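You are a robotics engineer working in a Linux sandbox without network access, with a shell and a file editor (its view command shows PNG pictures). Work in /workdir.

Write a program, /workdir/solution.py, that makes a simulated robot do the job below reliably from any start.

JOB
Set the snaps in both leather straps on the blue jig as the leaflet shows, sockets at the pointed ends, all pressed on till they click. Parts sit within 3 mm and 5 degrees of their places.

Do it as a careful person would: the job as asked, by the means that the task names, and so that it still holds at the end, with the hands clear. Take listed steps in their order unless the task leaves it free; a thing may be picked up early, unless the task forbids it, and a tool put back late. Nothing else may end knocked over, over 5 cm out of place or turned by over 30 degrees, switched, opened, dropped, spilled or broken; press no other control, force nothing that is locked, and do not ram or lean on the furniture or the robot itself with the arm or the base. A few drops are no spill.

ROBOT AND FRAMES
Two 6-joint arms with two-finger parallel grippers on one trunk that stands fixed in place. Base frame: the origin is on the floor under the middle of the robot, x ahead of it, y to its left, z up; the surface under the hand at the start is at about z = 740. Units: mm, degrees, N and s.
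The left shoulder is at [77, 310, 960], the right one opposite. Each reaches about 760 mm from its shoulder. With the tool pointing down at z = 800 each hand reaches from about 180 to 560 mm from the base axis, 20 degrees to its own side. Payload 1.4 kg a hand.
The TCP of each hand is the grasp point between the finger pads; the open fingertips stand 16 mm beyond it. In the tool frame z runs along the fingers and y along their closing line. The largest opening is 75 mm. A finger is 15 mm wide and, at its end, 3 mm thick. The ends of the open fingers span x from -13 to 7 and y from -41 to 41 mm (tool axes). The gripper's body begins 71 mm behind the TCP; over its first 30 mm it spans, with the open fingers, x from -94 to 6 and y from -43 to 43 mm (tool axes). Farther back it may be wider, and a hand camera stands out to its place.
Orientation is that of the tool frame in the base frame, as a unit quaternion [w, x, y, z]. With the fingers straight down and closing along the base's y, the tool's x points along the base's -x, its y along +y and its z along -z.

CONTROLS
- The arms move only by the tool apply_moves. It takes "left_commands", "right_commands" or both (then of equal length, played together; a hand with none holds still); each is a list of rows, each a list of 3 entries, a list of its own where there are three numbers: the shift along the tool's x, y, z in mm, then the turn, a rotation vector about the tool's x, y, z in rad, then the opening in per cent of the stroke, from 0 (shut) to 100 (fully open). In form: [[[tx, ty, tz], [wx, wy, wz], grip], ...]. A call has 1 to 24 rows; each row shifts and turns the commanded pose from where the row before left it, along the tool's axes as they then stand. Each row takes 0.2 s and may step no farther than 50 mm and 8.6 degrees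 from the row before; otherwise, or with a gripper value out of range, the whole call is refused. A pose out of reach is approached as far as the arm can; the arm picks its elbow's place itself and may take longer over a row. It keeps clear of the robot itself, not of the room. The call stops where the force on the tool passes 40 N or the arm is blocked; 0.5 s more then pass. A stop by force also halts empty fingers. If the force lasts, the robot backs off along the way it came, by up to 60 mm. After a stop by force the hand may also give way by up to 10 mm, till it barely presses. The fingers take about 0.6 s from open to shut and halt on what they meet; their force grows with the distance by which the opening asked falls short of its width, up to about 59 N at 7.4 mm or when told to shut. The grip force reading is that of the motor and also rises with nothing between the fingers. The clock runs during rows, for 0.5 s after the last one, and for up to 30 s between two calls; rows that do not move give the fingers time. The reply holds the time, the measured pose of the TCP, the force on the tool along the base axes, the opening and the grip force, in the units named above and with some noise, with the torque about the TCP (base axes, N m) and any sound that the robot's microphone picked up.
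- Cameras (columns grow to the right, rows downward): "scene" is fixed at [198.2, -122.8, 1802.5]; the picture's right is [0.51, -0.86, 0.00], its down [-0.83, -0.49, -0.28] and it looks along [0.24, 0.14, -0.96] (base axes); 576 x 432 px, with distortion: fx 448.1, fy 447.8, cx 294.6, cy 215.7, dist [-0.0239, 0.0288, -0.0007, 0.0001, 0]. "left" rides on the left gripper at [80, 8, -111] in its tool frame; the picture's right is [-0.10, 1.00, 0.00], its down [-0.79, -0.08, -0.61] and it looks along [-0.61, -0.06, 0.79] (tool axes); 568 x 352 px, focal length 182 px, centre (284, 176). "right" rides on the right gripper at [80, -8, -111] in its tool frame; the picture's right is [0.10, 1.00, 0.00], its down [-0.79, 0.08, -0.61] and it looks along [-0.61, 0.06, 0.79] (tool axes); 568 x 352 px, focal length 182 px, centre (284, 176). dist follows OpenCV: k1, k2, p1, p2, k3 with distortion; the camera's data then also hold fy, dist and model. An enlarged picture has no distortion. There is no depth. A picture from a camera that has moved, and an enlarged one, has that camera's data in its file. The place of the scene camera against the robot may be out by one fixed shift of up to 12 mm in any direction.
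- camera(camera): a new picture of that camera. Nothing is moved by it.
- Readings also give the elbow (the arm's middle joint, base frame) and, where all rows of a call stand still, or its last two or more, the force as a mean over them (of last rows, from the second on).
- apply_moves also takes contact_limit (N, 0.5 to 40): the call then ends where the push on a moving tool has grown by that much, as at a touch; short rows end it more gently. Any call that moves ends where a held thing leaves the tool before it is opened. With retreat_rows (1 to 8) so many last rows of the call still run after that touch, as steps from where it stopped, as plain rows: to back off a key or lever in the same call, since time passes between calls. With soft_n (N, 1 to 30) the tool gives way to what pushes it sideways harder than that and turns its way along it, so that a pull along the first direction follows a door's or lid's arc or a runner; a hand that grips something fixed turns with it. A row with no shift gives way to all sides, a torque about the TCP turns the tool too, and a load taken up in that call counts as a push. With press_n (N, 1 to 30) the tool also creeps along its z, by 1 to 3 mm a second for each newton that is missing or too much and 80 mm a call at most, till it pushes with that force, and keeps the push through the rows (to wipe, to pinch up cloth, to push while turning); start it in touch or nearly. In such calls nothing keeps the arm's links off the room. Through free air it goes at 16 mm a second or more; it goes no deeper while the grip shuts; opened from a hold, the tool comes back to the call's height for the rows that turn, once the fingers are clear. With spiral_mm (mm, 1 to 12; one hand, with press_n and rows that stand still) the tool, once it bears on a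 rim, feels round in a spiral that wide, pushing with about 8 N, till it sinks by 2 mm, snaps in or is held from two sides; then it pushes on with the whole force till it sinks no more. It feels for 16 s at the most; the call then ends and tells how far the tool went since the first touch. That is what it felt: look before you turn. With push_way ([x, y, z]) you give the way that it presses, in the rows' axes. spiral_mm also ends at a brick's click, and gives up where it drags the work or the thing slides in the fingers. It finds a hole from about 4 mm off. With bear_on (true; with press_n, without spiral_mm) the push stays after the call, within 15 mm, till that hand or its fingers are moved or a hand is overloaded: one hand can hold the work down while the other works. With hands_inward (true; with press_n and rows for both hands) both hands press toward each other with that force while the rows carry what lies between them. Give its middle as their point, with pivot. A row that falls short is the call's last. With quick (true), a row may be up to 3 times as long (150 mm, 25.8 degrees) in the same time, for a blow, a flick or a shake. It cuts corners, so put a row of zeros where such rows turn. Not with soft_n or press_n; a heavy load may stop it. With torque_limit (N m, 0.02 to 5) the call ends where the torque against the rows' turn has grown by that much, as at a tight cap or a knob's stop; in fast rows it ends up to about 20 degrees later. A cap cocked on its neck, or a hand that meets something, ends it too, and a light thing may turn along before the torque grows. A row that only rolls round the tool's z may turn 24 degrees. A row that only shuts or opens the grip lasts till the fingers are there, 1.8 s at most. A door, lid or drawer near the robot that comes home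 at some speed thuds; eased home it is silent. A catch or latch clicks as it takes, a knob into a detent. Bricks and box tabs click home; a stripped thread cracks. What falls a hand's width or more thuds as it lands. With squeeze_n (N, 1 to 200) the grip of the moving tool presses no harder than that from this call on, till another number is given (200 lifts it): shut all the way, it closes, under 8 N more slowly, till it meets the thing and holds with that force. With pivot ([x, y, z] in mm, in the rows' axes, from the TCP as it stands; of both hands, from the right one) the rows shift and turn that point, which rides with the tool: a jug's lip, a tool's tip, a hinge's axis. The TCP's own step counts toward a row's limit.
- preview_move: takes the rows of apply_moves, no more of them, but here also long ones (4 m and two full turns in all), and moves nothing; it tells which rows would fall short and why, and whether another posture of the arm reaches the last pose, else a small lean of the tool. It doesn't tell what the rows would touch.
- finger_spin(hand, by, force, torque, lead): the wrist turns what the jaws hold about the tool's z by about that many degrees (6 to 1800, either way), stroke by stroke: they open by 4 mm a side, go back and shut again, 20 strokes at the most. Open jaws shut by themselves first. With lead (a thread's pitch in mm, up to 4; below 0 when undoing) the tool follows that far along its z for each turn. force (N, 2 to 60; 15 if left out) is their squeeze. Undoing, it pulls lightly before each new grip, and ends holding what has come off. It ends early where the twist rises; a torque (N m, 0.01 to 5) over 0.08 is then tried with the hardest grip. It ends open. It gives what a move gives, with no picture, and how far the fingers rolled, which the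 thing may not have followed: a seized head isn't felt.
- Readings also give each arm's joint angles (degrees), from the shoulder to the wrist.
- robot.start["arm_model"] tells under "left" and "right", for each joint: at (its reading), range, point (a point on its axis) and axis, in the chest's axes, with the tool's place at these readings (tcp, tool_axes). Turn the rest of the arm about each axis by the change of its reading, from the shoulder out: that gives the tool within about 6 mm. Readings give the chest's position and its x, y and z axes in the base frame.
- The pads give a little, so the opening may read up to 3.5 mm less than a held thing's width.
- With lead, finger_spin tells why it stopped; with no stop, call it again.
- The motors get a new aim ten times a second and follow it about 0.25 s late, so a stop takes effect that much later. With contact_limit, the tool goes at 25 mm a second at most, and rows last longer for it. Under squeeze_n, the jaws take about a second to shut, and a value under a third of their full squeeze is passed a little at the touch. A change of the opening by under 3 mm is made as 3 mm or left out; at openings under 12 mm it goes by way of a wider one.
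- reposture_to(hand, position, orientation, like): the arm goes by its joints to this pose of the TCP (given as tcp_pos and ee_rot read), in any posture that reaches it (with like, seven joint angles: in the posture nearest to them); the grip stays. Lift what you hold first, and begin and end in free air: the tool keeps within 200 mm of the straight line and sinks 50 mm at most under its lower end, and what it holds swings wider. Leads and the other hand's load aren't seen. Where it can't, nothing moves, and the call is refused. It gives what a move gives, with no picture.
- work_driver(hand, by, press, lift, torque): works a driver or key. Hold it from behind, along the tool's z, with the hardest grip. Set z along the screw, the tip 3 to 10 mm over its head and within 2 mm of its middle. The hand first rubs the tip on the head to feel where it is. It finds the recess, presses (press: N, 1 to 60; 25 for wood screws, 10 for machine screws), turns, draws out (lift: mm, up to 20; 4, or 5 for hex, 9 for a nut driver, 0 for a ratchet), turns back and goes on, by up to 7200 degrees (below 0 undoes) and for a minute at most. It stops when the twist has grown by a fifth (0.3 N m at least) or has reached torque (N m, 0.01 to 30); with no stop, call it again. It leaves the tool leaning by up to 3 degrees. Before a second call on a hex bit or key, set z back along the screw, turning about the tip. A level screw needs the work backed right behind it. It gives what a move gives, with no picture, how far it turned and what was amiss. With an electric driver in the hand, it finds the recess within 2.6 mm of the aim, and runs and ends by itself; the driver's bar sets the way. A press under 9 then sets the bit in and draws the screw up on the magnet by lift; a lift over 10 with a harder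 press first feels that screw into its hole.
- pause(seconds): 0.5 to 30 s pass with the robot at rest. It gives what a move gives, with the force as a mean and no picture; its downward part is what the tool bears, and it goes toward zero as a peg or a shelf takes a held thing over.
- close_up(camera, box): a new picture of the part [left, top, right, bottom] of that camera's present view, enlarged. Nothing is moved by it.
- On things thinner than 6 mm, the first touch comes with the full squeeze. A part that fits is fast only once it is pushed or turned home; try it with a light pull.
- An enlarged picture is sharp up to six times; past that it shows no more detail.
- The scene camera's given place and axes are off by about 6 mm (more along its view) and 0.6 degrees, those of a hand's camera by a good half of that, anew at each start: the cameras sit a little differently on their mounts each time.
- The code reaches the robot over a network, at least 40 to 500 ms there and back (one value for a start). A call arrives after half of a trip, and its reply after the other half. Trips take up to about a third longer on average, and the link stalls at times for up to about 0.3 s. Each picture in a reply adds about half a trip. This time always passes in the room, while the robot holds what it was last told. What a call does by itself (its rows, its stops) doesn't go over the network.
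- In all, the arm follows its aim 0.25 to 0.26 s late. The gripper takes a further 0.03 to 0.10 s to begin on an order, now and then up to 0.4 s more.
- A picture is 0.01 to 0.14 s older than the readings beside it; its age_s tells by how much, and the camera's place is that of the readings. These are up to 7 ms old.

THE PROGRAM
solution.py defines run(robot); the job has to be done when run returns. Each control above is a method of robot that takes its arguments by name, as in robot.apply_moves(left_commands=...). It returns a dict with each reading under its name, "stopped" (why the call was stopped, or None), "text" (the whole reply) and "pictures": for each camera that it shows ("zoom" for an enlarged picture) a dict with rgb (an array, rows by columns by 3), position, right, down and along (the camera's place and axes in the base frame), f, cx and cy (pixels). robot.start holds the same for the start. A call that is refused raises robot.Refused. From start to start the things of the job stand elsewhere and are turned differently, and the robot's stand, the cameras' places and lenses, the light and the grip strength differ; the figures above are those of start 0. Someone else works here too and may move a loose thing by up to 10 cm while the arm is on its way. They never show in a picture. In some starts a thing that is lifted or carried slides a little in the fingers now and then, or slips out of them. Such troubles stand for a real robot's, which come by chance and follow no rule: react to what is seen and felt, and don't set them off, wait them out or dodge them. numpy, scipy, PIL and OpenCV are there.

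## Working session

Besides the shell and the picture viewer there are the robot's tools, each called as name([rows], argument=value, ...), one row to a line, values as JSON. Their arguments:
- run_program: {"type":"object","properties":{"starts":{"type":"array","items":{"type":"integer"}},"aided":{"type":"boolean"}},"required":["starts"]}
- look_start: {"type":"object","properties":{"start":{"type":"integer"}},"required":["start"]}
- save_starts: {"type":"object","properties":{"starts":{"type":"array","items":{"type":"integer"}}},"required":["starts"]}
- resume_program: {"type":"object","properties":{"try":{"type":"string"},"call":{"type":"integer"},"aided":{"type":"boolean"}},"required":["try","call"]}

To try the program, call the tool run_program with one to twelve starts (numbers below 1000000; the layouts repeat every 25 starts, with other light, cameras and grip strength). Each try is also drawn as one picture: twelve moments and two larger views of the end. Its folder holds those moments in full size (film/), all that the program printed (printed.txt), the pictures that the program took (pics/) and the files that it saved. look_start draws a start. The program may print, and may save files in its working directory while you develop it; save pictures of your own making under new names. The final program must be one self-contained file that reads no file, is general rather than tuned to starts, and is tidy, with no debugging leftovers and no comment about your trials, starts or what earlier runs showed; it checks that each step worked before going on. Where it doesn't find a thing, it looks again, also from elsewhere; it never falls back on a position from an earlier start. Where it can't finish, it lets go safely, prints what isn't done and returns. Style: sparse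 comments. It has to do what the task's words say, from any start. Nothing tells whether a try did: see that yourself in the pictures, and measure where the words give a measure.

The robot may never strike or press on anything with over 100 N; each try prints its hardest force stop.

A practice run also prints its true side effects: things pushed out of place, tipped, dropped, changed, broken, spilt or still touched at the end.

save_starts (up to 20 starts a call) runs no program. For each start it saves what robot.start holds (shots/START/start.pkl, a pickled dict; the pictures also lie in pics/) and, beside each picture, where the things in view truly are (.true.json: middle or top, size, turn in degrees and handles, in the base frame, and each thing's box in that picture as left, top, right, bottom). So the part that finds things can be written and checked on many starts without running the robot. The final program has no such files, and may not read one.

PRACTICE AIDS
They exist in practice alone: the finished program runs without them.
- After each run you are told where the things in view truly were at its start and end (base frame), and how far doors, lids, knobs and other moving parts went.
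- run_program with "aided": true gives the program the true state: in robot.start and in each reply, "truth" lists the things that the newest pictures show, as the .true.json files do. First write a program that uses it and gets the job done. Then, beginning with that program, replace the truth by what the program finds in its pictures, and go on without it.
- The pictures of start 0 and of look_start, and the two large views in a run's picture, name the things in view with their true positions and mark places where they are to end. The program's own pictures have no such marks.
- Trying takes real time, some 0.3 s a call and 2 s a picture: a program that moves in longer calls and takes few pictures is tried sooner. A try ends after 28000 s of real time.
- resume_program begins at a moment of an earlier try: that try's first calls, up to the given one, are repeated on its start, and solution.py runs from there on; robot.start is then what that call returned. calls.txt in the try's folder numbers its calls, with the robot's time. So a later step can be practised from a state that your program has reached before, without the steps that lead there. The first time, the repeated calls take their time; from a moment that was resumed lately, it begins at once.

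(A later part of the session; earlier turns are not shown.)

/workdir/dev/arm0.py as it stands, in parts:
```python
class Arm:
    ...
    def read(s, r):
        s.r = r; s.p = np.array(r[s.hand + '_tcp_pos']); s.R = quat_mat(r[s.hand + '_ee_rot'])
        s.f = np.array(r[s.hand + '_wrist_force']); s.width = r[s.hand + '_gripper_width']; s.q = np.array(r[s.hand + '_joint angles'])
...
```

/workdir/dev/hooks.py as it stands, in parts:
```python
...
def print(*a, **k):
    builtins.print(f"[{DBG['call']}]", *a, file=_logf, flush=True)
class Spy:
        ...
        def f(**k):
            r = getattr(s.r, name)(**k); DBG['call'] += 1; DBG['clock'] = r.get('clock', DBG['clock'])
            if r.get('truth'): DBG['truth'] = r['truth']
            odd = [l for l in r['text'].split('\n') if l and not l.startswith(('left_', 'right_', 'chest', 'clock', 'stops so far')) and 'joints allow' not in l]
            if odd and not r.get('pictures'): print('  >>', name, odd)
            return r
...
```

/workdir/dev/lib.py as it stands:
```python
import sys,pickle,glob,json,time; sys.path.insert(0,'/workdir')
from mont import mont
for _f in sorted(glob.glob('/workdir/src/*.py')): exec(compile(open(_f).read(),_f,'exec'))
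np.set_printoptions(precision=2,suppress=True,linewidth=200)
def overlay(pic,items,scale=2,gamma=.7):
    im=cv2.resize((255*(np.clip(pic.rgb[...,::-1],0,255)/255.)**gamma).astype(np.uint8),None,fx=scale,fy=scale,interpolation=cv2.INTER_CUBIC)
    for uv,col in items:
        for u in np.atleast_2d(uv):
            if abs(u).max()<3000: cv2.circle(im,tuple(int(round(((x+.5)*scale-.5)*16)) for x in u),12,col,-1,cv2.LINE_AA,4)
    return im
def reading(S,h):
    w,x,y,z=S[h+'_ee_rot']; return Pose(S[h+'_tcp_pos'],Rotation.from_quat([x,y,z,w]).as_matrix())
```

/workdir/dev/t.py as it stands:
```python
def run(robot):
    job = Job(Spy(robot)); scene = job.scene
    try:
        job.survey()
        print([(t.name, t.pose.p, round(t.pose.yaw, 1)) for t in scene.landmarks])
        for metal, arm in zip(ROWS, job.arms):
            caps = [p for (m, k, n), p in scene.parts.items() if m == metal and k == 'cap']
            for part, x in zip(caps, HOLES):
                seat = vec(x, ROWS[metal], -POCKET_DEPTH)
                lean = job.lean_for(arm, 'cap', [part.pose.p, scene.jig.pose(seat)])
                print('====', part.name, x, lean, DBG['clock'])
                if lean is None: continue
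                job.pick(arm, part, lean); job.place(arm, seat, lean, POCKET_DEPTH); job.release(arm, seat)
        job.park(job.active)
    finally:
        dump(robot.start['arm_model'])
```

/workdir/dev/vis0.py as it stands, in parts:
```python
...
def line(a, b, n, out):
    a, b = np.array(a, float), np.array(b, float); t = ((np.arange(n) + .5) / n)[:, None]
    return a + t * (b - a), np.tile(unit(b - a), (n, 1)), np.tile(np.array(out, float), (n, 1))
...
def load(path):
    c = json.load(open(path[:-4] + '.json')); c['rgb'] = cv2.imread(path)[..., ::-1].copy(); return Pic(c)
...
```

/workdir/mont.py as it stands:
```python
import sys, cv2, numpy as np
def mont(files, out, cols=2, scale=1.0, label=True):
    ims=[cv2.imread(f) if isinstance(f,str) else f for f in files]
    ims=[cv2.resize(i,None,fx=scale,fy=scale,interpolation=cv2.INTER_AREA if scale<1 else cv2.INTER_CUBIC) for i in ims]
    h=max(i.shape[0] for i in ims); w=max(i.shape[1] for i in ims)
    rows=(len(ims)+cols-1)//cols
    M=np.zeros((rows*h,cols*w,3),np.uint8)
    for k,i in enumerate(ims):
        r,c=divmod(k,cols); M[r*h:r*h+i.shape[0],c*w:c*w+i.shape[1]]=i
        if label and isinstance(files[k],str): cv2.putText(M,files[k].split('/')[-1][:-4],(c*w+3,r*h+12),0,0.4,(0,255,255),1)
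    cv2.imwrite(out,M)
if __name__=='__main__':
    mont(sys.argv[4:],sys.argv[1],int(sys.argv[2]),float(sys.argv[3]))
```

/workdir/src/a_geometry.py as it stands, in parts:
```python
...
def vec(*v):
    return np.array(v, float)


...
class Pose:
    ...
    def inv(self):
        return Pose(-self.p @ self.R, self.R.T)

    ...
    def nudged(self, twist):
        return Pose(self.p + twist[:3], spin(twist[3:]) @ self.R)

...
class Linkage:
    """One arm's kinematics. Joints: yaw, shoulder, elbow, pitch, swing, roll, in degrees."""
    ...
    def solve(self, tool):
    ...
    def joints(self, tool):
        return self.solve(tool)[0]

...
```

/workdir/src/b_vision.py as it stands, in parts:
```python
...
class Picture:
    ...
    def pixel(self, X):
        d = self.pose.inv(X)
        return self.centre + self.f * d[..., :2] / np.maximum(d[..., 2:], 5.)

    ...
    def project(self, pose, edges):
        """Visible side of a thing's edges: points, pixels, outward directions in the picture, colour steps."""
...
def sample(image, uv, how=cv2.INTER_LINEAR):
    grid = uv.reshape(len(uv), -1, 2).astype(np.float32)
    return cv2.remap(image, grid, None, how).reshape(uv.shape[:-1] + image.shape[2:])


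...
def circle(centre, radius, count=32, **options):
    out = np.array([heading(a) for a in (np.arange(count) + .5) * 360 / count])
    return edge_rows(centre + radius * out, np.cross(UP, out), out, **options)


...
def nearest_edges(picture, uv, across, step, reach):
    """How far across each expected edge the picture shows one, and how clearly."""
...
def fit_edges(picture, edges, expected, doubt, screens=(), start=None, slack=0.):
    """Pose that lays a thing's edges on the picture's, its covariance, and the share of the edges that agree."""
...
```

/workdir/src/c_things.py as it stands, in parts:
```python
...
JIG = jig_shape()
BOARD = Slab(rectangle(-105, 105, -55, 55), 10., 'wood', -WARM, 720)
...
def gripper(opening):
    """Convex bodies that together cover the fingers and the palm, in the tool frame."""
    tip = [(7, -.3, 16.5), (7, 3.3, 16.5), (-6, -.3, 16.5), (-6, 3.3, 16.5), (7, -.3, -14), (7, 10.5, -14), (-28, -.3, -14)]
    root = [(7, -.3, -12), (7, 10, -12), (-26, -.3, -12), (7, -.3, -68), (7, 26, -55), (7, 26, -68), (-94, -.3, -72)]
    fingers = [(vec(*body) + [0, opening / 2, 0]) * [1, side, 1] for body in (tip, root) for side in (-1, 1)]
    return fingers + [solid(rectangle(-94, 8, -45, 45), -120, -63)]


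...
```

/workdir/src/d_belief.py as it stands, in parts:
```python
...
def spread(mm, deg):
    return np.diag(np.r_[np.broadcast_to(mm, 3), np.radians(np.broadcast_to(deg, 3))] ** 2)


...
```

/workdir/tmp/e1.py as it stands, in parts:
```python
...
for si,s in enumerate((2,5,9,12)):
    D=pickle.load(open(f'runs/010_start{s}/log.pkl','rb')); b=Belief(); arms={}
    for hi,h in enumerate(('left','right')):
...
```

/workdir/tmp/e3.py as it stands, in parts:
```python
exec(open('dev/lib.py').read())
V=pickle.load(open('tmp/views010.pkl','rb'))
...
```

View /workdir/tmp/a.png

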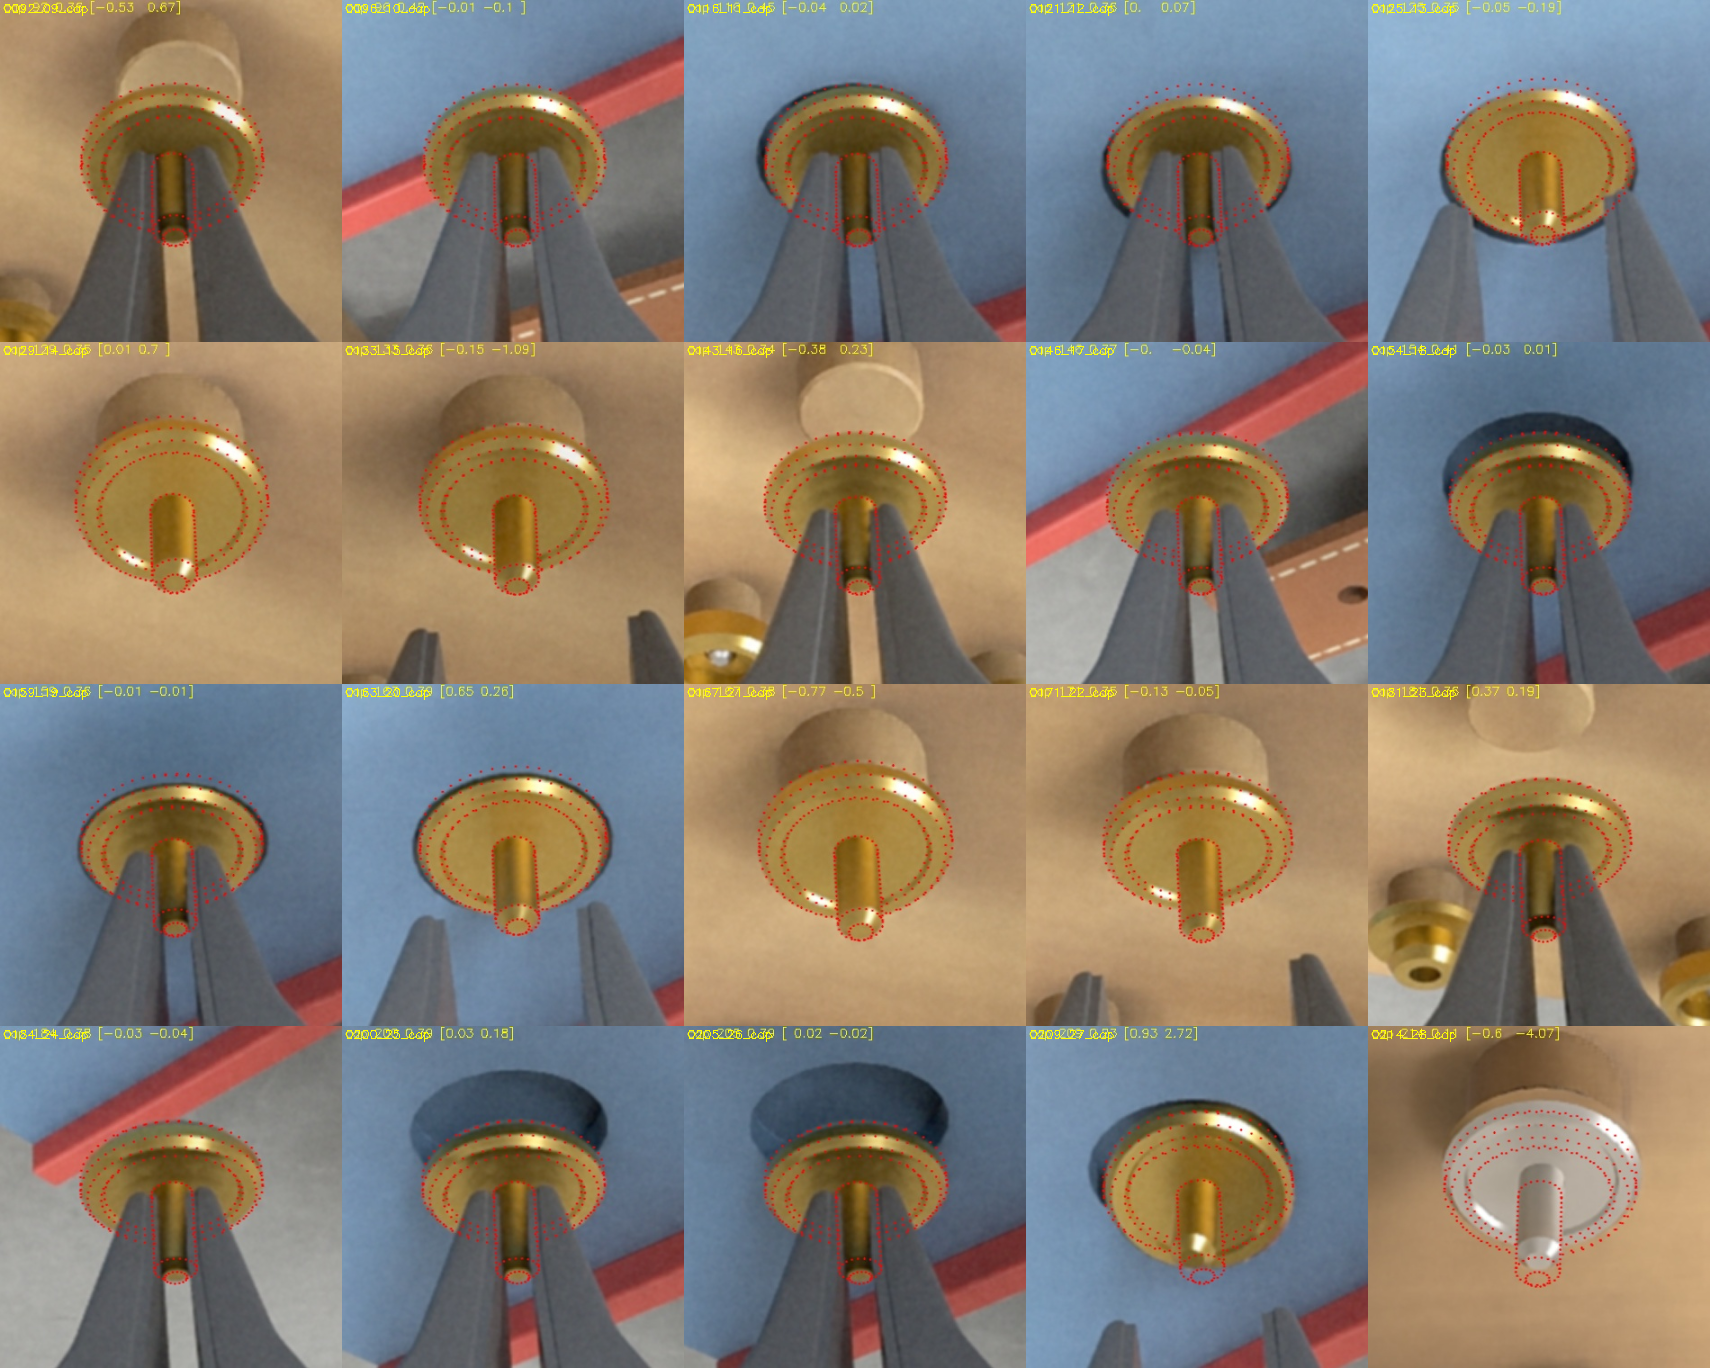

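```bash
cd /workdir; cat > tmp/m1.py <<'E'
exec(open('dev/lib.py').read())
import matplotlib; matplotlib.use('Agg'); import matplotlib.pyplot as plt
D=pickle.load(open(sys.argv[1]+'/log.pkl','rb')); k=Linkage(D['extra']['left'],vec(0,0,960))
M=[m for m in D['moves'] if m['hand']=='left' and int(sys.argv[2])<m['call']<int(sys.argv[3])]
qa=np.array([k.joints(Pose(*m['aim'])) for m in M]); qr=np.array([k.joints(Pose(*m['read'])) for m in M]); c=[m['call'] for m in M]
fig,ax=plt.subplots(6,1,figsize=(17,13))
for j in range(6):
    d=np.r_[0,np.diff(qr[:,j])]
    ax[j].plot(c,qa[:,j]-qr[:,j],'o-',label='aim-read'); ax[j].bar(c,np.clip(d,-1,1),color='orange'); ax[j].grid()
plt.tight_layout(); plt.savefig('tmp/a.png',dpi=90)
E
python3 tmp/m1.py runs/011_start9 24 210 2>&1 | tail -3; tail -12 runs/011_start2/log.txt
```

```text
    import matplotlib; matplotlib.use('Agg'); import matplotlib.pyplot as plt
    ^^^^^^^^^^^^^^^^^
ModuleNotFoundError: No module named 'matplotlib'
[272] over True [-0.04  0.17  4.34]
[274]  down [0.12 0.   4.15] [-0.1 -0.4  0.4]
[275]  down [-0.39  0.11  3.17] [-0.8 -1.8  1.1]
[276]  down [1.39 0.02 2.96] [-1.2 -1.9  1.8]
[277]    reg r jig True [-0.81  1.13  0.44  0.17  0.05  0.01]
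[277]    reg r board True [-0.06  0.28 -0.   -0.15  0.01  0.02]
[277]  true [0.53 1.23 3.4 ]
[281]    reg r jig True [ 0.5  -0.69 -1.79  0.17  0.    0.04]
[281]    reg r board True [-0.04  0.32 -0.06 -0.32  0.04 -0.03]
[282] seated [-0.21 -0.26  0.  ]
[282] ==== nickel cap -43 24 211.8
[285]    reg r board True [-5.11 -2.09  1.83  1.17 -1.26  0.23]
```

View /workdir/tmp/a.png

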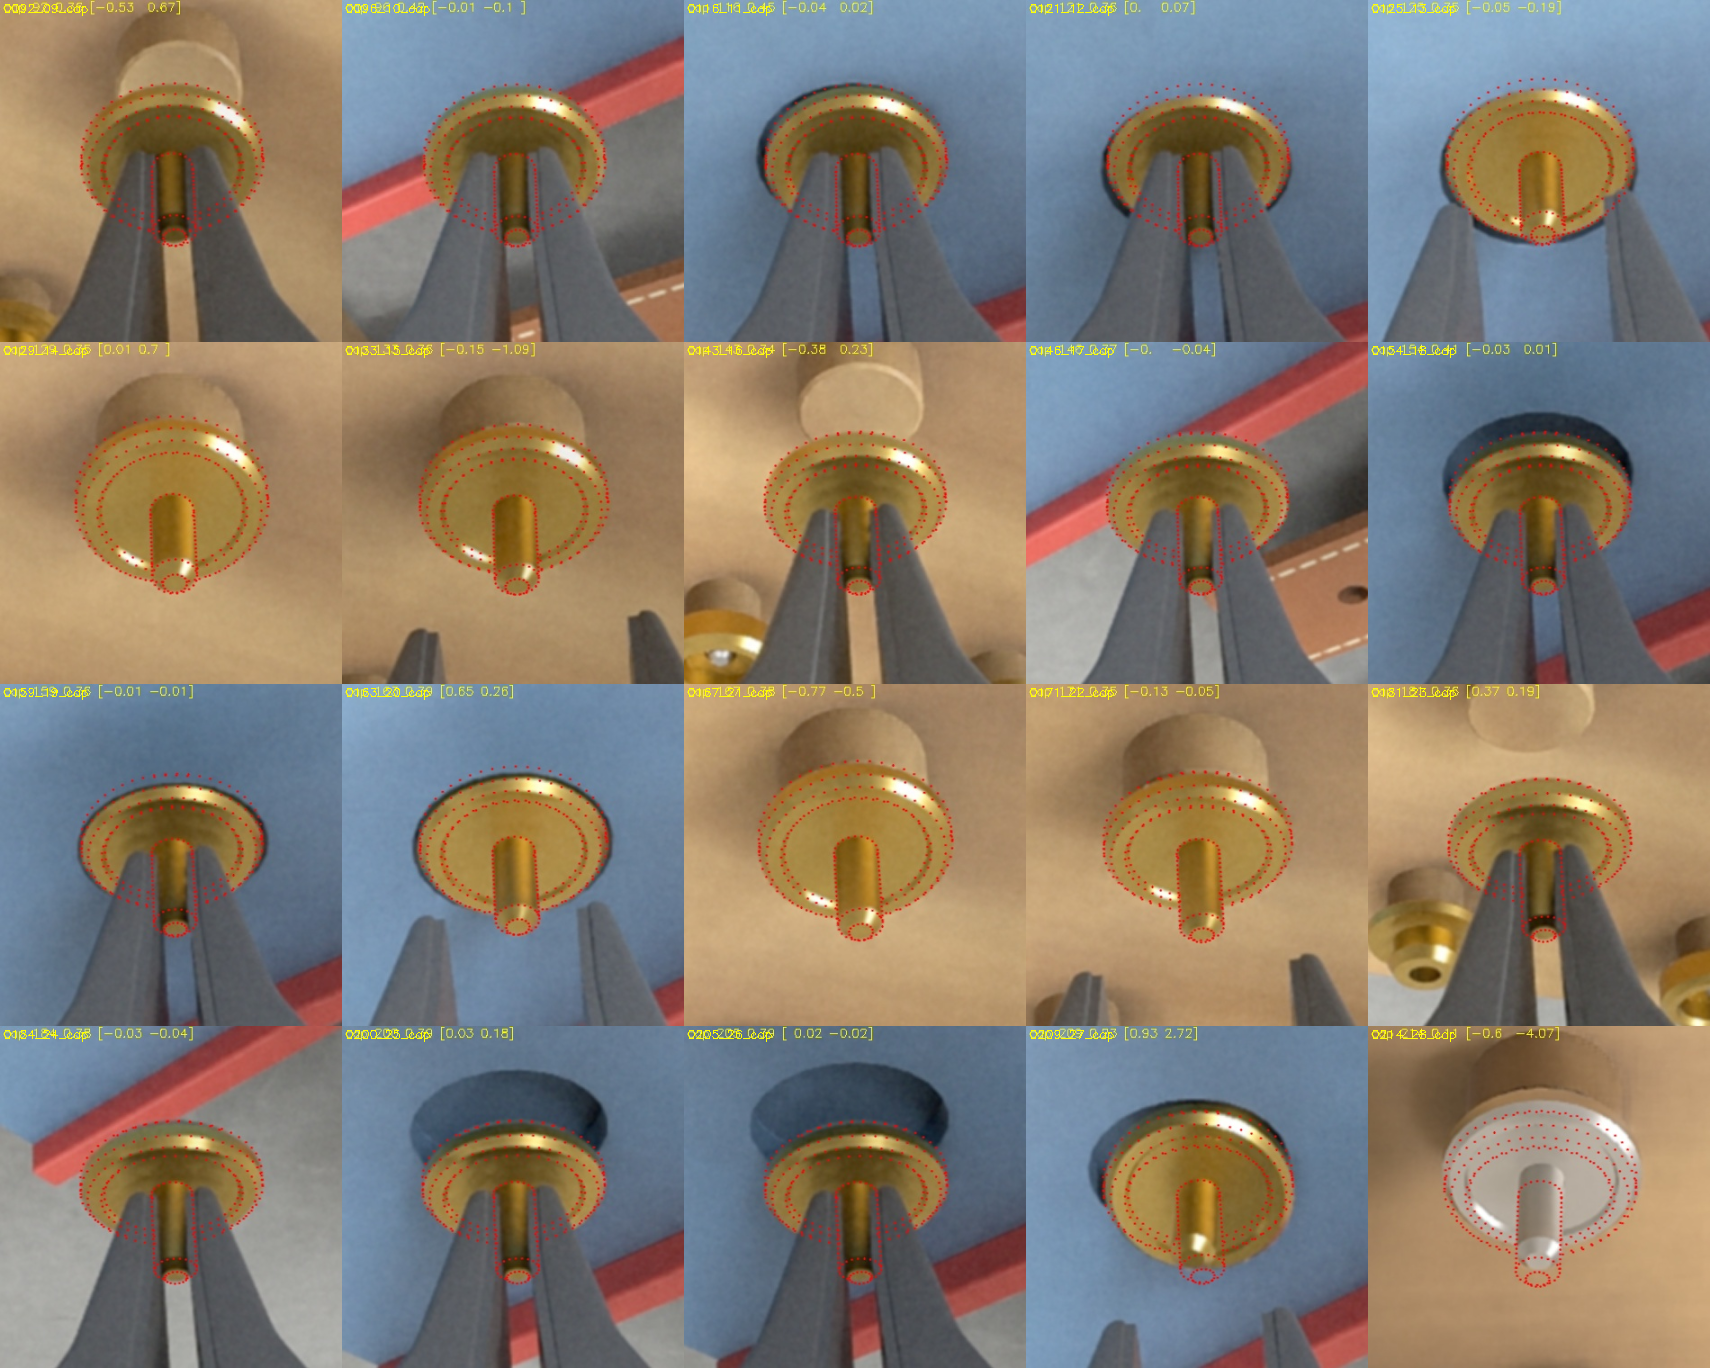

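```bash
cd /workdir; ls runs/011_start2/pics | head -12; ls runs/011_start2/pics | wc -l; cat runs/011_start2/pics/$(ls runs/011_start2/pics | grep json | sed -n 20p); for s in 2 9; do python3 - <<E
import json,glob,collections
print(collections.Counter((f.split('_')[-1],json.load(open(f)).get('f'),str(json.load(open(f)).get('dist'))) for f in glob.glob('runs/011_start$s/pics/*.json') if 'zoom' not in f and 'true' not in f))
E
done
```

```text
000_left.json
000_left.png
000_right.json
000_right.png
000_scene.json
000_scene.png
006_zoom.json
006_zoom.png
008_zoom.json
008_zoom.png
011_zoom.json
011_zoom.png
180
{"position": [426.5, 116.6, 919.3], "right": [0.5501, 0.8348, -0.0221], "down": [0.5783, -0.3616, 0.7313], "along": [0.6025, -0.415, -0.6817], "f": 181.5, "cx": 284.0, "cy": 176.0, "age_s": 0.03}Counter({('left.json', 181.5, 'None'): 35, ('right.json', 181.5, 'None'): 12, ('scene.json', 496.3, '[-0.0239, 0.0288, -0.0007, 0.0001, 0]'): 1})
Counter({('left.json', 181.5, 'None'): 35, ('right.json', 181.5, 'None'): 4, ('scene.json', 497.8, '[-0.0239, 0.0288, -0.0007, 0.0001, 0]'): 1})
```

```bash
cd /workdir; cat >> dev/lib.py <<'E'
def loadpic(run,call,pose,screens=()):
    f=[f for f in glob.glob(f'{run}/pics/{call:03d}_*.png')][0]
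    c=json.load(open(f[:-4]+'.json')); c['rgb']=cv2.imread(f)[...,::-1].copy(); return Picture(c,pose,screens)
def plot(series,name='tmp/a.png',W=1700,H=190):
    ims=[]
    for title,curves in series:
        im=np.full((H,W,3),255,np.uint8); X=np.concatenate([c[0] for c in curves]); Y=np.concatenate([c[1] for c in curves])
        x0,x1,y0,y1=X.min(),X.max(),min(Y.min(),0),max(Y.max(),0); f=lambda x,y:(int(40+(x-x0)/(x1-x0+1e-9)*(W-50)),int(H-10-(y-y0)/(y1-y0+1e-9)*(H-20)))
        cv2.line(im,f(x0,0),f(x1,0),(160,160,160))
        for y in (y0,y1): cv2.putText(im,'%.2f'%y,(0,f(x0,y)[1]+4),0,.38,(0,0,0))
        for x in np.linspace(x0,x1,11): cv2.putText(im,'%.0f'%x,(f(x,0)[0]-8,H-1),0,.35,(0,0,0))
        for (x,y,*st),col in zip(curves,((200,0,0),(0,0,220),(0,150,0),(150,0,150))):
            P=[f(a,b) for a,b in zip(x,y)]
            if not st: cv2.polylines(im,[np.array(P,np.int32)],False,col,1,cv2.LINE_AA)
            for p in P: cv2.circle(im,p,2,col,-1)
        cv2.putText(im,title,(60,14),0,.45,(0,0,0)); ims.append(im)
    cv2.imwrite(name,np.vstack(ims))
E
cat > tmp/e4.py <<'E'
exec(open('dev/lib.py').read())
for run in sys.argv[1:]:
  D=pickle.load(open(run+'/log.pkl','rb'))
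  for h in ('left','right'):
    vs=[]
    for v in D['views']:
        if v['hand']!=h or not v['seek']: continue
        pic=loadpic(run,v['call'],Pose(*v['mount']),gripper(v['w'])); B=Pose(*v['rel']); sh=JIG if v['thing']==0 else BOARD
        B,_,q=fit_edges(pic,sh.edges,B,spread(4,2))
        X,uv,ac,st=pic.project(B,sh.edges); gap,cl=nearest_edges(pic,uv,ac,st,3); k=(sample(pic.free,uv,0)>0)&(cl>.5)
        vs.append((pic,B,B.inv(X[k]),(uv+gap[:,None]*ac)[k],ac[k]))
    def one(o,g,t):
        p,B,X,uv,ac=o; n=(p.pixel(B.nudged(t*[1,1,1,.01,.01,.01])(X))-p.centre)/p.f
        return np.sum((n*(1+g[0]/100+g[3]/100*np.sum(n*n,1)[:,None])*[1,1+g[4]/100]*p.f+p.centre+g[1:3]-uv)*ac,1)
    for free in ([0,0,0,0,0],[1,0,0,0,0],[1,1,1,0,0],[1,1,1,1,1]):
        g=np.zeros(5); T=[np.zeros(6) for o in vs]
        for it in range(6):
            H=np.diag([1e-3 if f else 1e9 for f in free]); b=np.zeros(5); keep=[]; R=[]
            for o,t in zip(vs,T):
                r=one(o,g,t); J=np.array([(one(o,g+d[:5]*.01,t+d[5:]*.01)-r)/.01 for d in np.eye(11)]).T; w=1/(1+(r/.3)**2); R+=list(r)
                A=J.T*w@J; c=-J.T@(w*r); Ai=np.linalg.inv(A[5:,5:]+np.eye(6)*1e-3); H+=A[:5,:5]-A[:5,5:]@Ai@A[5:,:5]; b+=c[:5]-A[:5,5:]@Ai@c[5:]; keep.append((Ai,c[5:],A[5:,:5]))
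            d=np.linalg.solve(H,b); g+=d
            for t,(Ai,c,C) in zip(T,keep): t+=Ai@(c-C@d)
        print(run,h,len(vs),g,np.sqrt(np.diag(np.linalg.inv(H)))*.3,'res %.3f'%np.median(np.abs(R)))
E
python3 tmp/e4.py runs/011_start2 runs/011_start9
```

```text
Traceback (most recent call last):
  File "/workdir/tmp/e4.py", line 8, in <module>
    pic=loadpic(run,v['call'],Pose(*v['mount']),gripper(v['w'])); B=Pose(*v['rel']); sh=JIG if v['thing']==0 else BOARD
  File "<string>", line 14, in loadpic
IndexError: list index out of range
```

```bash
cd /workdir && ls -la && ls src dev tmp runs && wc -l src/*.py dev/*.py && cat mk.sh
```

```text
total 96
drwxr-xr-x 10 agent agent  4096 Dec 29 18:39 .
drwxr-xr-x 22 root  root   4096 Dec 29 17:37 ..
drwxr-xr-x  2 agent agent  4096 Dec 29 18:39 __pycache__
drwxr-xr-x  2 agent agent  4096 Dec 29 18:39 dev
-rwxr-xr-x  1 agent agent   167 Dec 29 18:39 mk.sh
-rw-r--r--  1 agent agent   760 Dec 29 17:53 mont.py
drwxr-xr-x  2 agent agent  4096 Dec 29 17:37 pics
drwxr-xr-x 18 agent agent  4096 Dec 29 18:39 runs
drwxr-xr-x 22 agent agent  4096 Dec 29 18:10 shots
-rw-r--r--  1 agent agent 45682 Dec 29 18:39 solution.py
drwxr-xr-x  2 agent agent  4096 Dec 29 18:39 src
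drwxr-xr-x  3 agent agent  4096 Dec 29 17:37 start0
drwxr-xr-x  2 agent agent  4096 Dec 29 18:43 tmp
dev:
arm0.py
arm1.py
hooks.py
kin.py
lib.py
quiet.py
t.py
vis0.py

runs:
001_start0
003_start0
004_start0
005_start0
005_start3
006_start0
006_start3
008_start0
009_start0
009_start1
010_start12
010_start2
010_start5
010_start9
011_start2
011_start9

src:
a_geometry.py
b_vision.py
c_things.py
d_belief.py
e_arm.py
f_scene.py
g_job.py

tmp:
a.png
b.png
c1.py
c2.py
col.py
e1.py
e2.py
e3.py
e4.py
f1.py
j1.py
j2.py
j3.py
k1.py
m1.py
out.txt
p1.py
r1.py
v1.py
v2.py
v3.py
views.pkl
views010.pkl
  151 src/a_geometry.py
  201 src/b_vision.py
   93 src/c_things.py
   83 src/d_belief.py
  141 src/e_arm.py
  111 src/f_scene.py
  135 src/g_job.py
   35 dev/arm0.py
   41 dev/arm1.py
   62 dev/hooks.py
   42 dev/kin.py
   29 dev/lib.py
    4 dev/quiet.py
   16 dev/t.py
   81 dev/vis0.py
 1225 total
#!/bin/sh
cd /workdir; cat src/*.py dev/hooks.py ${1:-dev/t.py} > solution.py; python3 -m py_compile solution.py && python3 -m pyflakes solution.py 2>/dev/null | head
```

```bash
cd /workdir && cat src/a_geometry.py src/b_vision.py
```

```text
"""Sets the snaps in two leather straps on the blue jig, guided by the hand cameras."""
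from itertools import islice

import cv2
import numpy as np
from numpy.linalg import norm
from scipy.linalg import block_diag
from scipy.optimize import least_squares
from scipy.spatial.transform import Rotation

UP = np.array([0., 0., 1.])


class Trouble(Exception):
    pass


# ---------------------------------------------------------------- geometry

def vec(*v):
    return np.array(v, float)


def unit(v):
    return np.asarray(v, float) / (norm(v, axis=-1, keepdims=True) + 1e-12)


def spin(w):
    return cv2.Rodrigues(np.asarray(w, float))[0]


def unspin(R):
    return Rotation.from_matrix(R).as_rotvec()


def about(axis, deg):
    c, s = np.cos(np.radians(deg)), np.sin(np.radians(deg))
    i, j = (axis + 1) % 3, (axis + 2) % 3
    R = np.eye(3)
    R[i, i], R[i, j], R[j, i], R[j, j] = c, -s, s, c
    return R


def wrap(deg):
    return (deg + 180) % 360 - 180


def bearing(v):
    return np.degrees(np.arctan2(v[1], v[0]))


def heading(deg):
    return about(2, deg)[:, 0]


def cross_matrix(v):
    return np.array([[0, -v[2], v[1]], [v[2], 0, -v[0]], [-v[1], v[0], 0]])


def attitude(toward, lean, cant=0.):
    """Fingers down, leaning toward a bearing; cant tips their closing line."""
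    return about(2, toward) @ about(0, cant) @ about(1, -lean) @ np.diag([-1., 1., -1.])


class Pose:
    def __init__(self, p=(0, 0, 0), R=np.eye(3)):
        self.p, self.R = np.array(p, float), R

    def __call__(self, X):
        return np.asarray(X, float) @ self.R.T + self.p

    def __mul__(self, other):
        return Pose(self(other.p), self.R @ other.R)

    def __add__(self, shift):
        return Pose(self.p + shift, self.R)

    @property
    def inv(self):
        return Pose(-self.p @ self.R, self.R.T)

    @property
    def yaw(self):
        return bearing(self.R[:, 0])

    def nudged(self, twist):
        return Pose(self.p + twist[:3], spin(twist[3:]) @ self.R)

    def twist_to(self, other):
        return np.r_[other.p - self.p, unspin(other.R @ self.R.T)]


def flat(p, yaw):
    return Pose(p, about(2, yaw))


class Linkage:
    """One arm's kinematics. Joints: yaw, shoulder, elbow, pitch, swing, roll, in degrees."""
    SKEW = 13.8

    def __init__(self, model, chest):
        point, axis = np.array(model['point']) + chest, np.array(model['axis'])
        self.base = vec(*point[0][:2], point[1][2])
        self.offset = norm((point[1] - point[0])[:2])
        wrist = point[5] + axis[5] * ((point[6] - point[5]) @ axis[5])
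        self.upper, self.fore = norm(point[3] - point[1]), norm(point[4] - point[3])
        self.link = norm(wrist - point[4])
        self.wrist = np.array(model['tool_axes']) @ (wrist - model['tcp'] - chest)

    def chain(self, q):
        R, p, joints = about(2, q[0]), self.base, [(self.base, UP)]
        p = p + R[:, 0] * self.offset
        for angle, length in zip(q[1:4], (self.upper, self.fore, self.link)):
            joints.append((p, R[:, 1]))
            R = R @ about(1, angle)
            p = p + R[:, 2] * length
        joints.append((p, -R[:, 0]))
        R = R @ about(0, -q[4])
        joints.append((p, R[:, 2]))
        R = R @ about(2, q[5])
        return Pose(p - R @ self.wrist, R), joints

    def pose(self, q):
        return self.chain(q)[0]

    def jacobian(self, q):
        tool, joints = self.chain(q)
        return np.array([np.r_[cross_matrix(a) @ (tool.p - p), a] for p, a in joints]).T

    def solve(self, tool):
        w = tool(self.wrist) - self.base
        out = unit([w[0], w[1], 0])
        side, z = vec(-out[1], out[0], 0), tool.R[:, 2]
        d = unit(z - side * (z @ side))
        k = w - d * self.link - out * self.offset
        r, h = k @ out, k[2]
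        span = np.hypot(r, h)
        bend = np.arccos(np.clip((span ** 2 - self.upper ** 2 - self.fore ** 2) / (2 * self.upper * self.fore), -1, 1))
        shoulder = np.arctan2(r, h) - np.arctan2(self.fore * np.sin(bend), self.upper + self.fore * np.cos(bend))
        pitch = np.arctan2(d @ out, d[2]) % (2 * np.pi) - shoulder - bend
        x = cross_matrix(side) @ d
        roll = np.arctan2(tool.R[:, 0] @ cross_matrix(z) @ x, tool.R[:, 0] @ x)
        return np.degrees([np.arctan2(w[1], w[0]), shoulder, bend, pitch, np.arcsin(z @ side), roll]), span

    def joints(self, tool):
        return self.solve(tool)[0]

    def room(self, tool):
        """Least distance from a limit, in mm of stretch or in degrees; negative when out of reach."""
        q, span = self.solve(tool)
        return min(self.upper + self.fore - 2.5 - span, 155 - q[2], 85 - abs(q[3] - self.SKEW), 85 - abs(q[4]), 116 - abs(q[5]))


# ---------------------------------------------------------------- pictures

class Picture:
    def __init__(self, shot, pose, screens):
        self.rgb = cv2.GaussianBlur(shot['rgb'].astype(np.float32), (0, 0), .7)
        self.f, self.centre, self.pose = shot['f'], vec(shot['cx'], shot['cy']) - .5, pose
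        self.free = np.zeros(self.rgb.shape[:2], np.uint8)
        self.free[3:-3, 3:-3] = 1
        self.free = self.without(screens)

    def pixel(self, X):
        d = self.pose.inv(X)
        return self.centre + self.f * d[..., :2] / np.maximum(d[..., 2:], 5.)

    def ray(self, uv):
        return self.pose.R @ vec(*(uv - self.centre) / self.f, 1)

    def scale(self, X):
        return self.f / max(self.pose.inv(X)[2], 5.)

    def without(self, screens):
        """Mask of what is left in view behind convex bodies, each given by its corners."""
        free = self.free.copy()
        for corners in screens:
            if self.pose.inv(corners)[:, 2].min() > 10:
                outline = cv2.convexHull(np.round(self.pixel(corners)).astype(np.int32))
                cv2.fillConvexPoly(free, outline, 0)
                cv2.polylines(free, [outline], True, 0, 3)
        return free

    def project(self, pose, edges):
        """Visible side of a thing's edges: points, pixels, outward directions in the picture, colour steps."""
        edges = edges[edges[:, 12] * np.sum(edges[:, 6:9] * unit(pose.inv(self.pose.p) - edges[:, :3]), 1) >= edges[:, 13]]
        X = pose(edges[:, :3])
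        uv = self.pixel(X)
        along, out = (self.pixel(X + .2 * edges[:, i:i + 3] @ pose.R.T) - uv for i in (3, 6))
        across = unit(along[:, ::-1] * [-1, 1])
        return X, uv, across * np.sign(np.sum(across * out, 1))[:, None], edges[:, 9:12]


def sample(image, uv, how=cv2.INTER_LINEAR):
    grid = uv.reshape(len(uv), -1, 2).astype(np.float32)
    return cv2.remap(image, grid, None, how).reshape(uv.shape[:-1] + image.shape[2:])


def edge_rows(X, along, out, step=(0, 0, 0), side=0, margin=0.):
    """Edge points with their direction, outward normal and colour step; side says which way they must face."""
    return np.column_stack([np.broadcast_to(c, (len(X), n)) for c, n in
                            ((X, 3), (along, 3), (out, 3), (step, 3), (side, 1), (margin, 1))])


def circle(centre, radius, count=32, **options):
    out = np.array([heading(a) for a in (np.arange(count) + .5) * 360 / count])
    return edge_rows(centre + radius * out, np.cross(UP, out), out, **options)


def segment(a, b, **options):
    count = int(norm(b - a) / 4) + 1
    X = a + np.outer((np.arange(count) + .5) / count, b - a)
    return edge_rows(X, unit(b - a), np.cross(unit(b - a), UP), **options)


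def prism(outline, low, high, step):
    return np.vstack([segment(vec(*a, z), vec(*b, z), step=step, side=side)
                      for a, b in zip(outline, np.roll(outline, -1, 0)) for z, side in ((high, -1), (low, 1))])


def rectangle(x0, x1, y0, y1):
    return np.array([[x0, y0], [x1, y0], [x1, y1], [x0, y1]], float)


def solid(outline, low, high):
    return np.array([[*p, z] for p in outline for z in (low, high)])


def nearest_edges(picture, uv, across, step, reach):
    """How far across each expected edge the picture shows one, and how clearly."""
    k = np.arange(-reach - 1.5, reach + 1.6, .5)
    line = uv[:, None] + k[:, None] * across[:, None]
    colour = sum(sample(picture.rgb, line + j * across[:, None, ::-1] * [-1, 1]) for j in (-1, 0, 1)) / 3
    change = (colour[:, 2:] - colour[:, :-2]) / (colour.mean((1, 2))[:, None, None] + 15)
    slope = np.where(step.any(1)[:, None], np.einsum('ijk,ik->ij', change, step), norm(change, axis=2) / 1.7)
    before, here, after, k = slope[:, :-2], slope[:, 1:-1], slope[:, 2:], k[2:-2]
    merit = np.where((here >= after) & (here > before), np.minimum(here, .08) + .1 * here, 0) * np.exp(-.5 * (k / reach) ** 2)
    best = np.arange(len(uv)), merit.argmax(1)
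    finer = np.clip((before - after)[best] / (2 * (before - 2 * here + after)[best] - 1e-9), -1, 1)
    return k[best[1]] + .5 * finer, np.clip(here[best] / .05, 0, 1) * (merit[best] > 0)


def fit_edges(picture, edges, expected, doubt, screens=(), start=None, slack=0.):
    """Pose that lays a thing's edges on the picture's, its covariance, and the share of the edges that agree."""
    free, prior, pose = picture.without(screens), np.linalg.inv(doubt), start or expected
    grain = max(1., (picture.f / 180) ** .5)
    reach = None
    for _ in range(12):
        X, uv, across, step = picture.project(pose, edges)
        local = picture.pose.inv(X)
        keep = (sample(free, uv, cv2.INTER_NEAREST) > 0) & (local[:, 2] > 40)
        if keep.sum() < 15:
            return expected, doubt, None
        X, uv, across, step, local = X[keep], uv[keep], across[keep], step[keep], local[keep]
        m = np.c_[across, -np.sum(across * local[:, :2], 1) / local[:, 2]] * picture.f / local[:, 2:] @ picture.pose.R.T
        J = np.c_[m, np.cross(X - pose.p, m)]
        if reach is None:
            spread = slack * picture.scale(pose.p) or 2.5 * np.sqrt(np.sum(J @ doubt * J, 1).mean())
            reach = np.clip(spread, 3 * grain, 12 * grain)
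        gap, clear = nearest_edges(picture, uv, across, step, reach)
        back, shift, weight = pose.twist_to(expected), np.zeros(6), 4 / grain ** 2 / (1 + len(X) / 60)
        for width in (reach, reach / 2, reach / 4):
            w = weight * clear / (1 + ((gap - J @ shift) / width) ** 2)
            known = J.T * w @ J + prior
            shift = np.linalg.solve(known, J.T @ (w * gap) + prior @ back)
        pose, moved = pose.nudged(shift), abs(J @ shift).mean()
        if reach <= 2 * grain and moved < .1:
            break
        reach = max(2 * grain, reach * (.85 if moved > reach / 6 else .55))
    agree = (abs(gap - J @ shift) < .8 * grain) & (clear > .4)
    ways = unit(np.c_[J[:, :2], (J[:, 5] - np.cross(X.mean(0) - pose.p, m)[:, 2]) / 60])
    share = np.linalg.eigvals(np.linalg.solve(ways.T @ ways + np.eye(3), ways[agree].T @ ways[agree] + np.eye(3) / 2)).real.min()
    return pose, np.linalg.inv(known), share


def match_shape(picture, edges, pose, reach, screens=()):
    """Where in the picture, within reach mm, a small thing's edges fit best, and how well."""
    _, uv, across, _ = picture.project(pose, edges)
    free = picture.without(screens)
    keep = sample(free, uv, cv2.INTER_NEAREST) > 0
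    if keep.sum() < 25:
        return None, 0.
    uv, across = uv[keep], across[keep]
    span = int(reach * picture.scale(pose.p)) + 2
    low = np.floor(uv.min(0)).astype(int) - 2
    size = np.ceil(uv.max(0)).astype(int) + 3 - low
    window = np.stack(np.meshgrid(*(np.arange(a - span, a + n + span) for a, n in zip(low, size))), -1)
    rgb = sample(picture.rgb, window)
    gv, gu = np.gradient(np.log(rgb + 25), axis=(0, 1))
    power = np.sum(gu ** 2 + gv ** 2, 2)
    seen = sample(free, window, cv2.INTER_NEAREST) / (cv2.dilate(power, np.ones((3, 3))) + .003)
    slant = np.dstack([np.sum(gu ** 2 - gv ** 2, 2) * seen, np.sum(2 * gu * gv, 2) * seen]).astype(np.float32)
    pattern, corner = np.zeros((size[1], size[0], 2), np.float32), np.floor(uv).astype(int)
    for d in ((0, 0), (0, 1), (1, 0), (1, 1)):
        share = np.prod(1 - abs(corner + d - uv), 1)[:, None]
        np.add.at(pattern, tuple((corner + d - low).T[::-1]),
                  share * np.c_[across[:, 0] ** 2 - across[:, 1] ** 2, 2 * across.prod(1)])
    score = cv2.matchTemplate(slant, pattern, cv2.TM_CCORR) / len(uv)
    score = cv2.GaussianBlur(score, (0, 0), .6)
    v, u = np.add(np.unravel_index(score[1:-1, 1:-1].argmax(), np.subtract(score.shape, 2)), 1)
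    finer = [np.clip((a - c) / (2 * (a - 2 * b + c) - 1e-9), -1, 1) for a, b, c in (score[v, u - 1:u + 2], score[v - 1:v + 2, u])]
    return picture.pixel(pose.p) + [u - span, v - span] + finer, score[v, u]


def colour_classes(rgb, seen):
    """Masks of the job's colours in a view from above, with the table taken as grey."""
    level = np.log(rgb + 8)
    tint = level[..., ::2] - level[..., 1:2]
    dull = seen & (norm(tint, axis=2) < .17)
    r, b = np.moveaxis(tint - (np.median(tint[dull], 0) if dull.any() else 0), 2, 0)
    light = np.where(seen, level.mean(2), 0)
    neutral, tan = np.hypot(r, b) < .16, r > .13 - .56 * b
    dark = cv2.morphologyEx(light, cv2.MORPH_CLOSE, np.ones((17, 17))) - light > .33
    classes = dict(blue=(b - r > .37) & (b > .13), red=(r > .2) & (b > -.13), wood=(b < -.22) & ~tan,
                   brown=tan & (b < -.15) & (r > .25), black=neutral & dark, table=neutral & ~dark)
    return {name: (mask & seen).astype(np.float32) for name, mask in classes.items()}


def sweep(picture, shape, level, around, radius, screens=()):
    """Places of a flat thing's colours within radius of a point, best first."""
    cell, half = 3, 52
    ticks = np.arange(-radius // cell - half, radius // cell + half + 1) * cell
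    grid = np.dstack([*np.meshgrid(around[0] + ticks, around[1] + ticks), np.full((len(ticks),) * 2, level)])
    uv = picture.pixel(grid)
    seen = (sample(picture.without(screens), uv, cv2.INTER_NEAREST) > 0) & (picture.pose.inv(grid)[..., 2] > 40)
    classes = colour_classes(sample(picture.rgb, uv), seen)
    scores, yaws = [], range(0, 360, 6)
    for yaw in yaws:
        score = 0
        for name, outline, inside, beside in shape.paint:
            body = np.zeros((2 * half + 1,) * 2, np.float32)
            cv2.fillPoly(body, [np.round(outline @ about(2, yaw)[:2, :2].T / cell + half).astype(np.int32)], 1)
            pattern = inside * body + beside * (cv2.dilate(body, np.ones((9, 9))) - body)
            score = score + cv2.matchTemplate(classes[name], pattern, cv2.TM_CCORR)
        scores.append(score * cell ** 2 / cv2.contourArea(shape.outline.astype(np.float32)))
    places = grid[half:-half, half:-half]
    best, turn = np.max(scores, 0) * (places[..., 0] < shape.farthest), np.argmax(scores, 0)
    while best.max() > .2:
        at = np.unravel_index(best.argmax(), best.shape)
        yield flat(places[at], yaws[turn[at]])
        best[norm(places - places[at], axis=2) < 110] = 0


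def dark_tip(picture, X):
    """Middle of the topmost 7 square mm of the dark finger that ends near X."""
    scale = picture.scale(X)
    low = np.maximum(picture.pixel(X) - 10 * scale, 0).astype(int)
    patch = picture.rgb[low[1]:low[1] + int(24 * scale), low[0]:low[0] + int(20 * scale)].mean(2).astype(np.uint8)
    dark = cv2.threshold(patch, 0, 1, cv2.THRESH_BINARY_INV | cv2.THRESH_OTSU)[1]
    labels = cv2.connectedComponents(dark)[1]
    v, u = np.nonzero(labels == np.bincount(labels.ravel(), dark.ravel()).argmax())
    return low + np.c_[u, v][:int(7 * scale ** 2)].mean(0)
```

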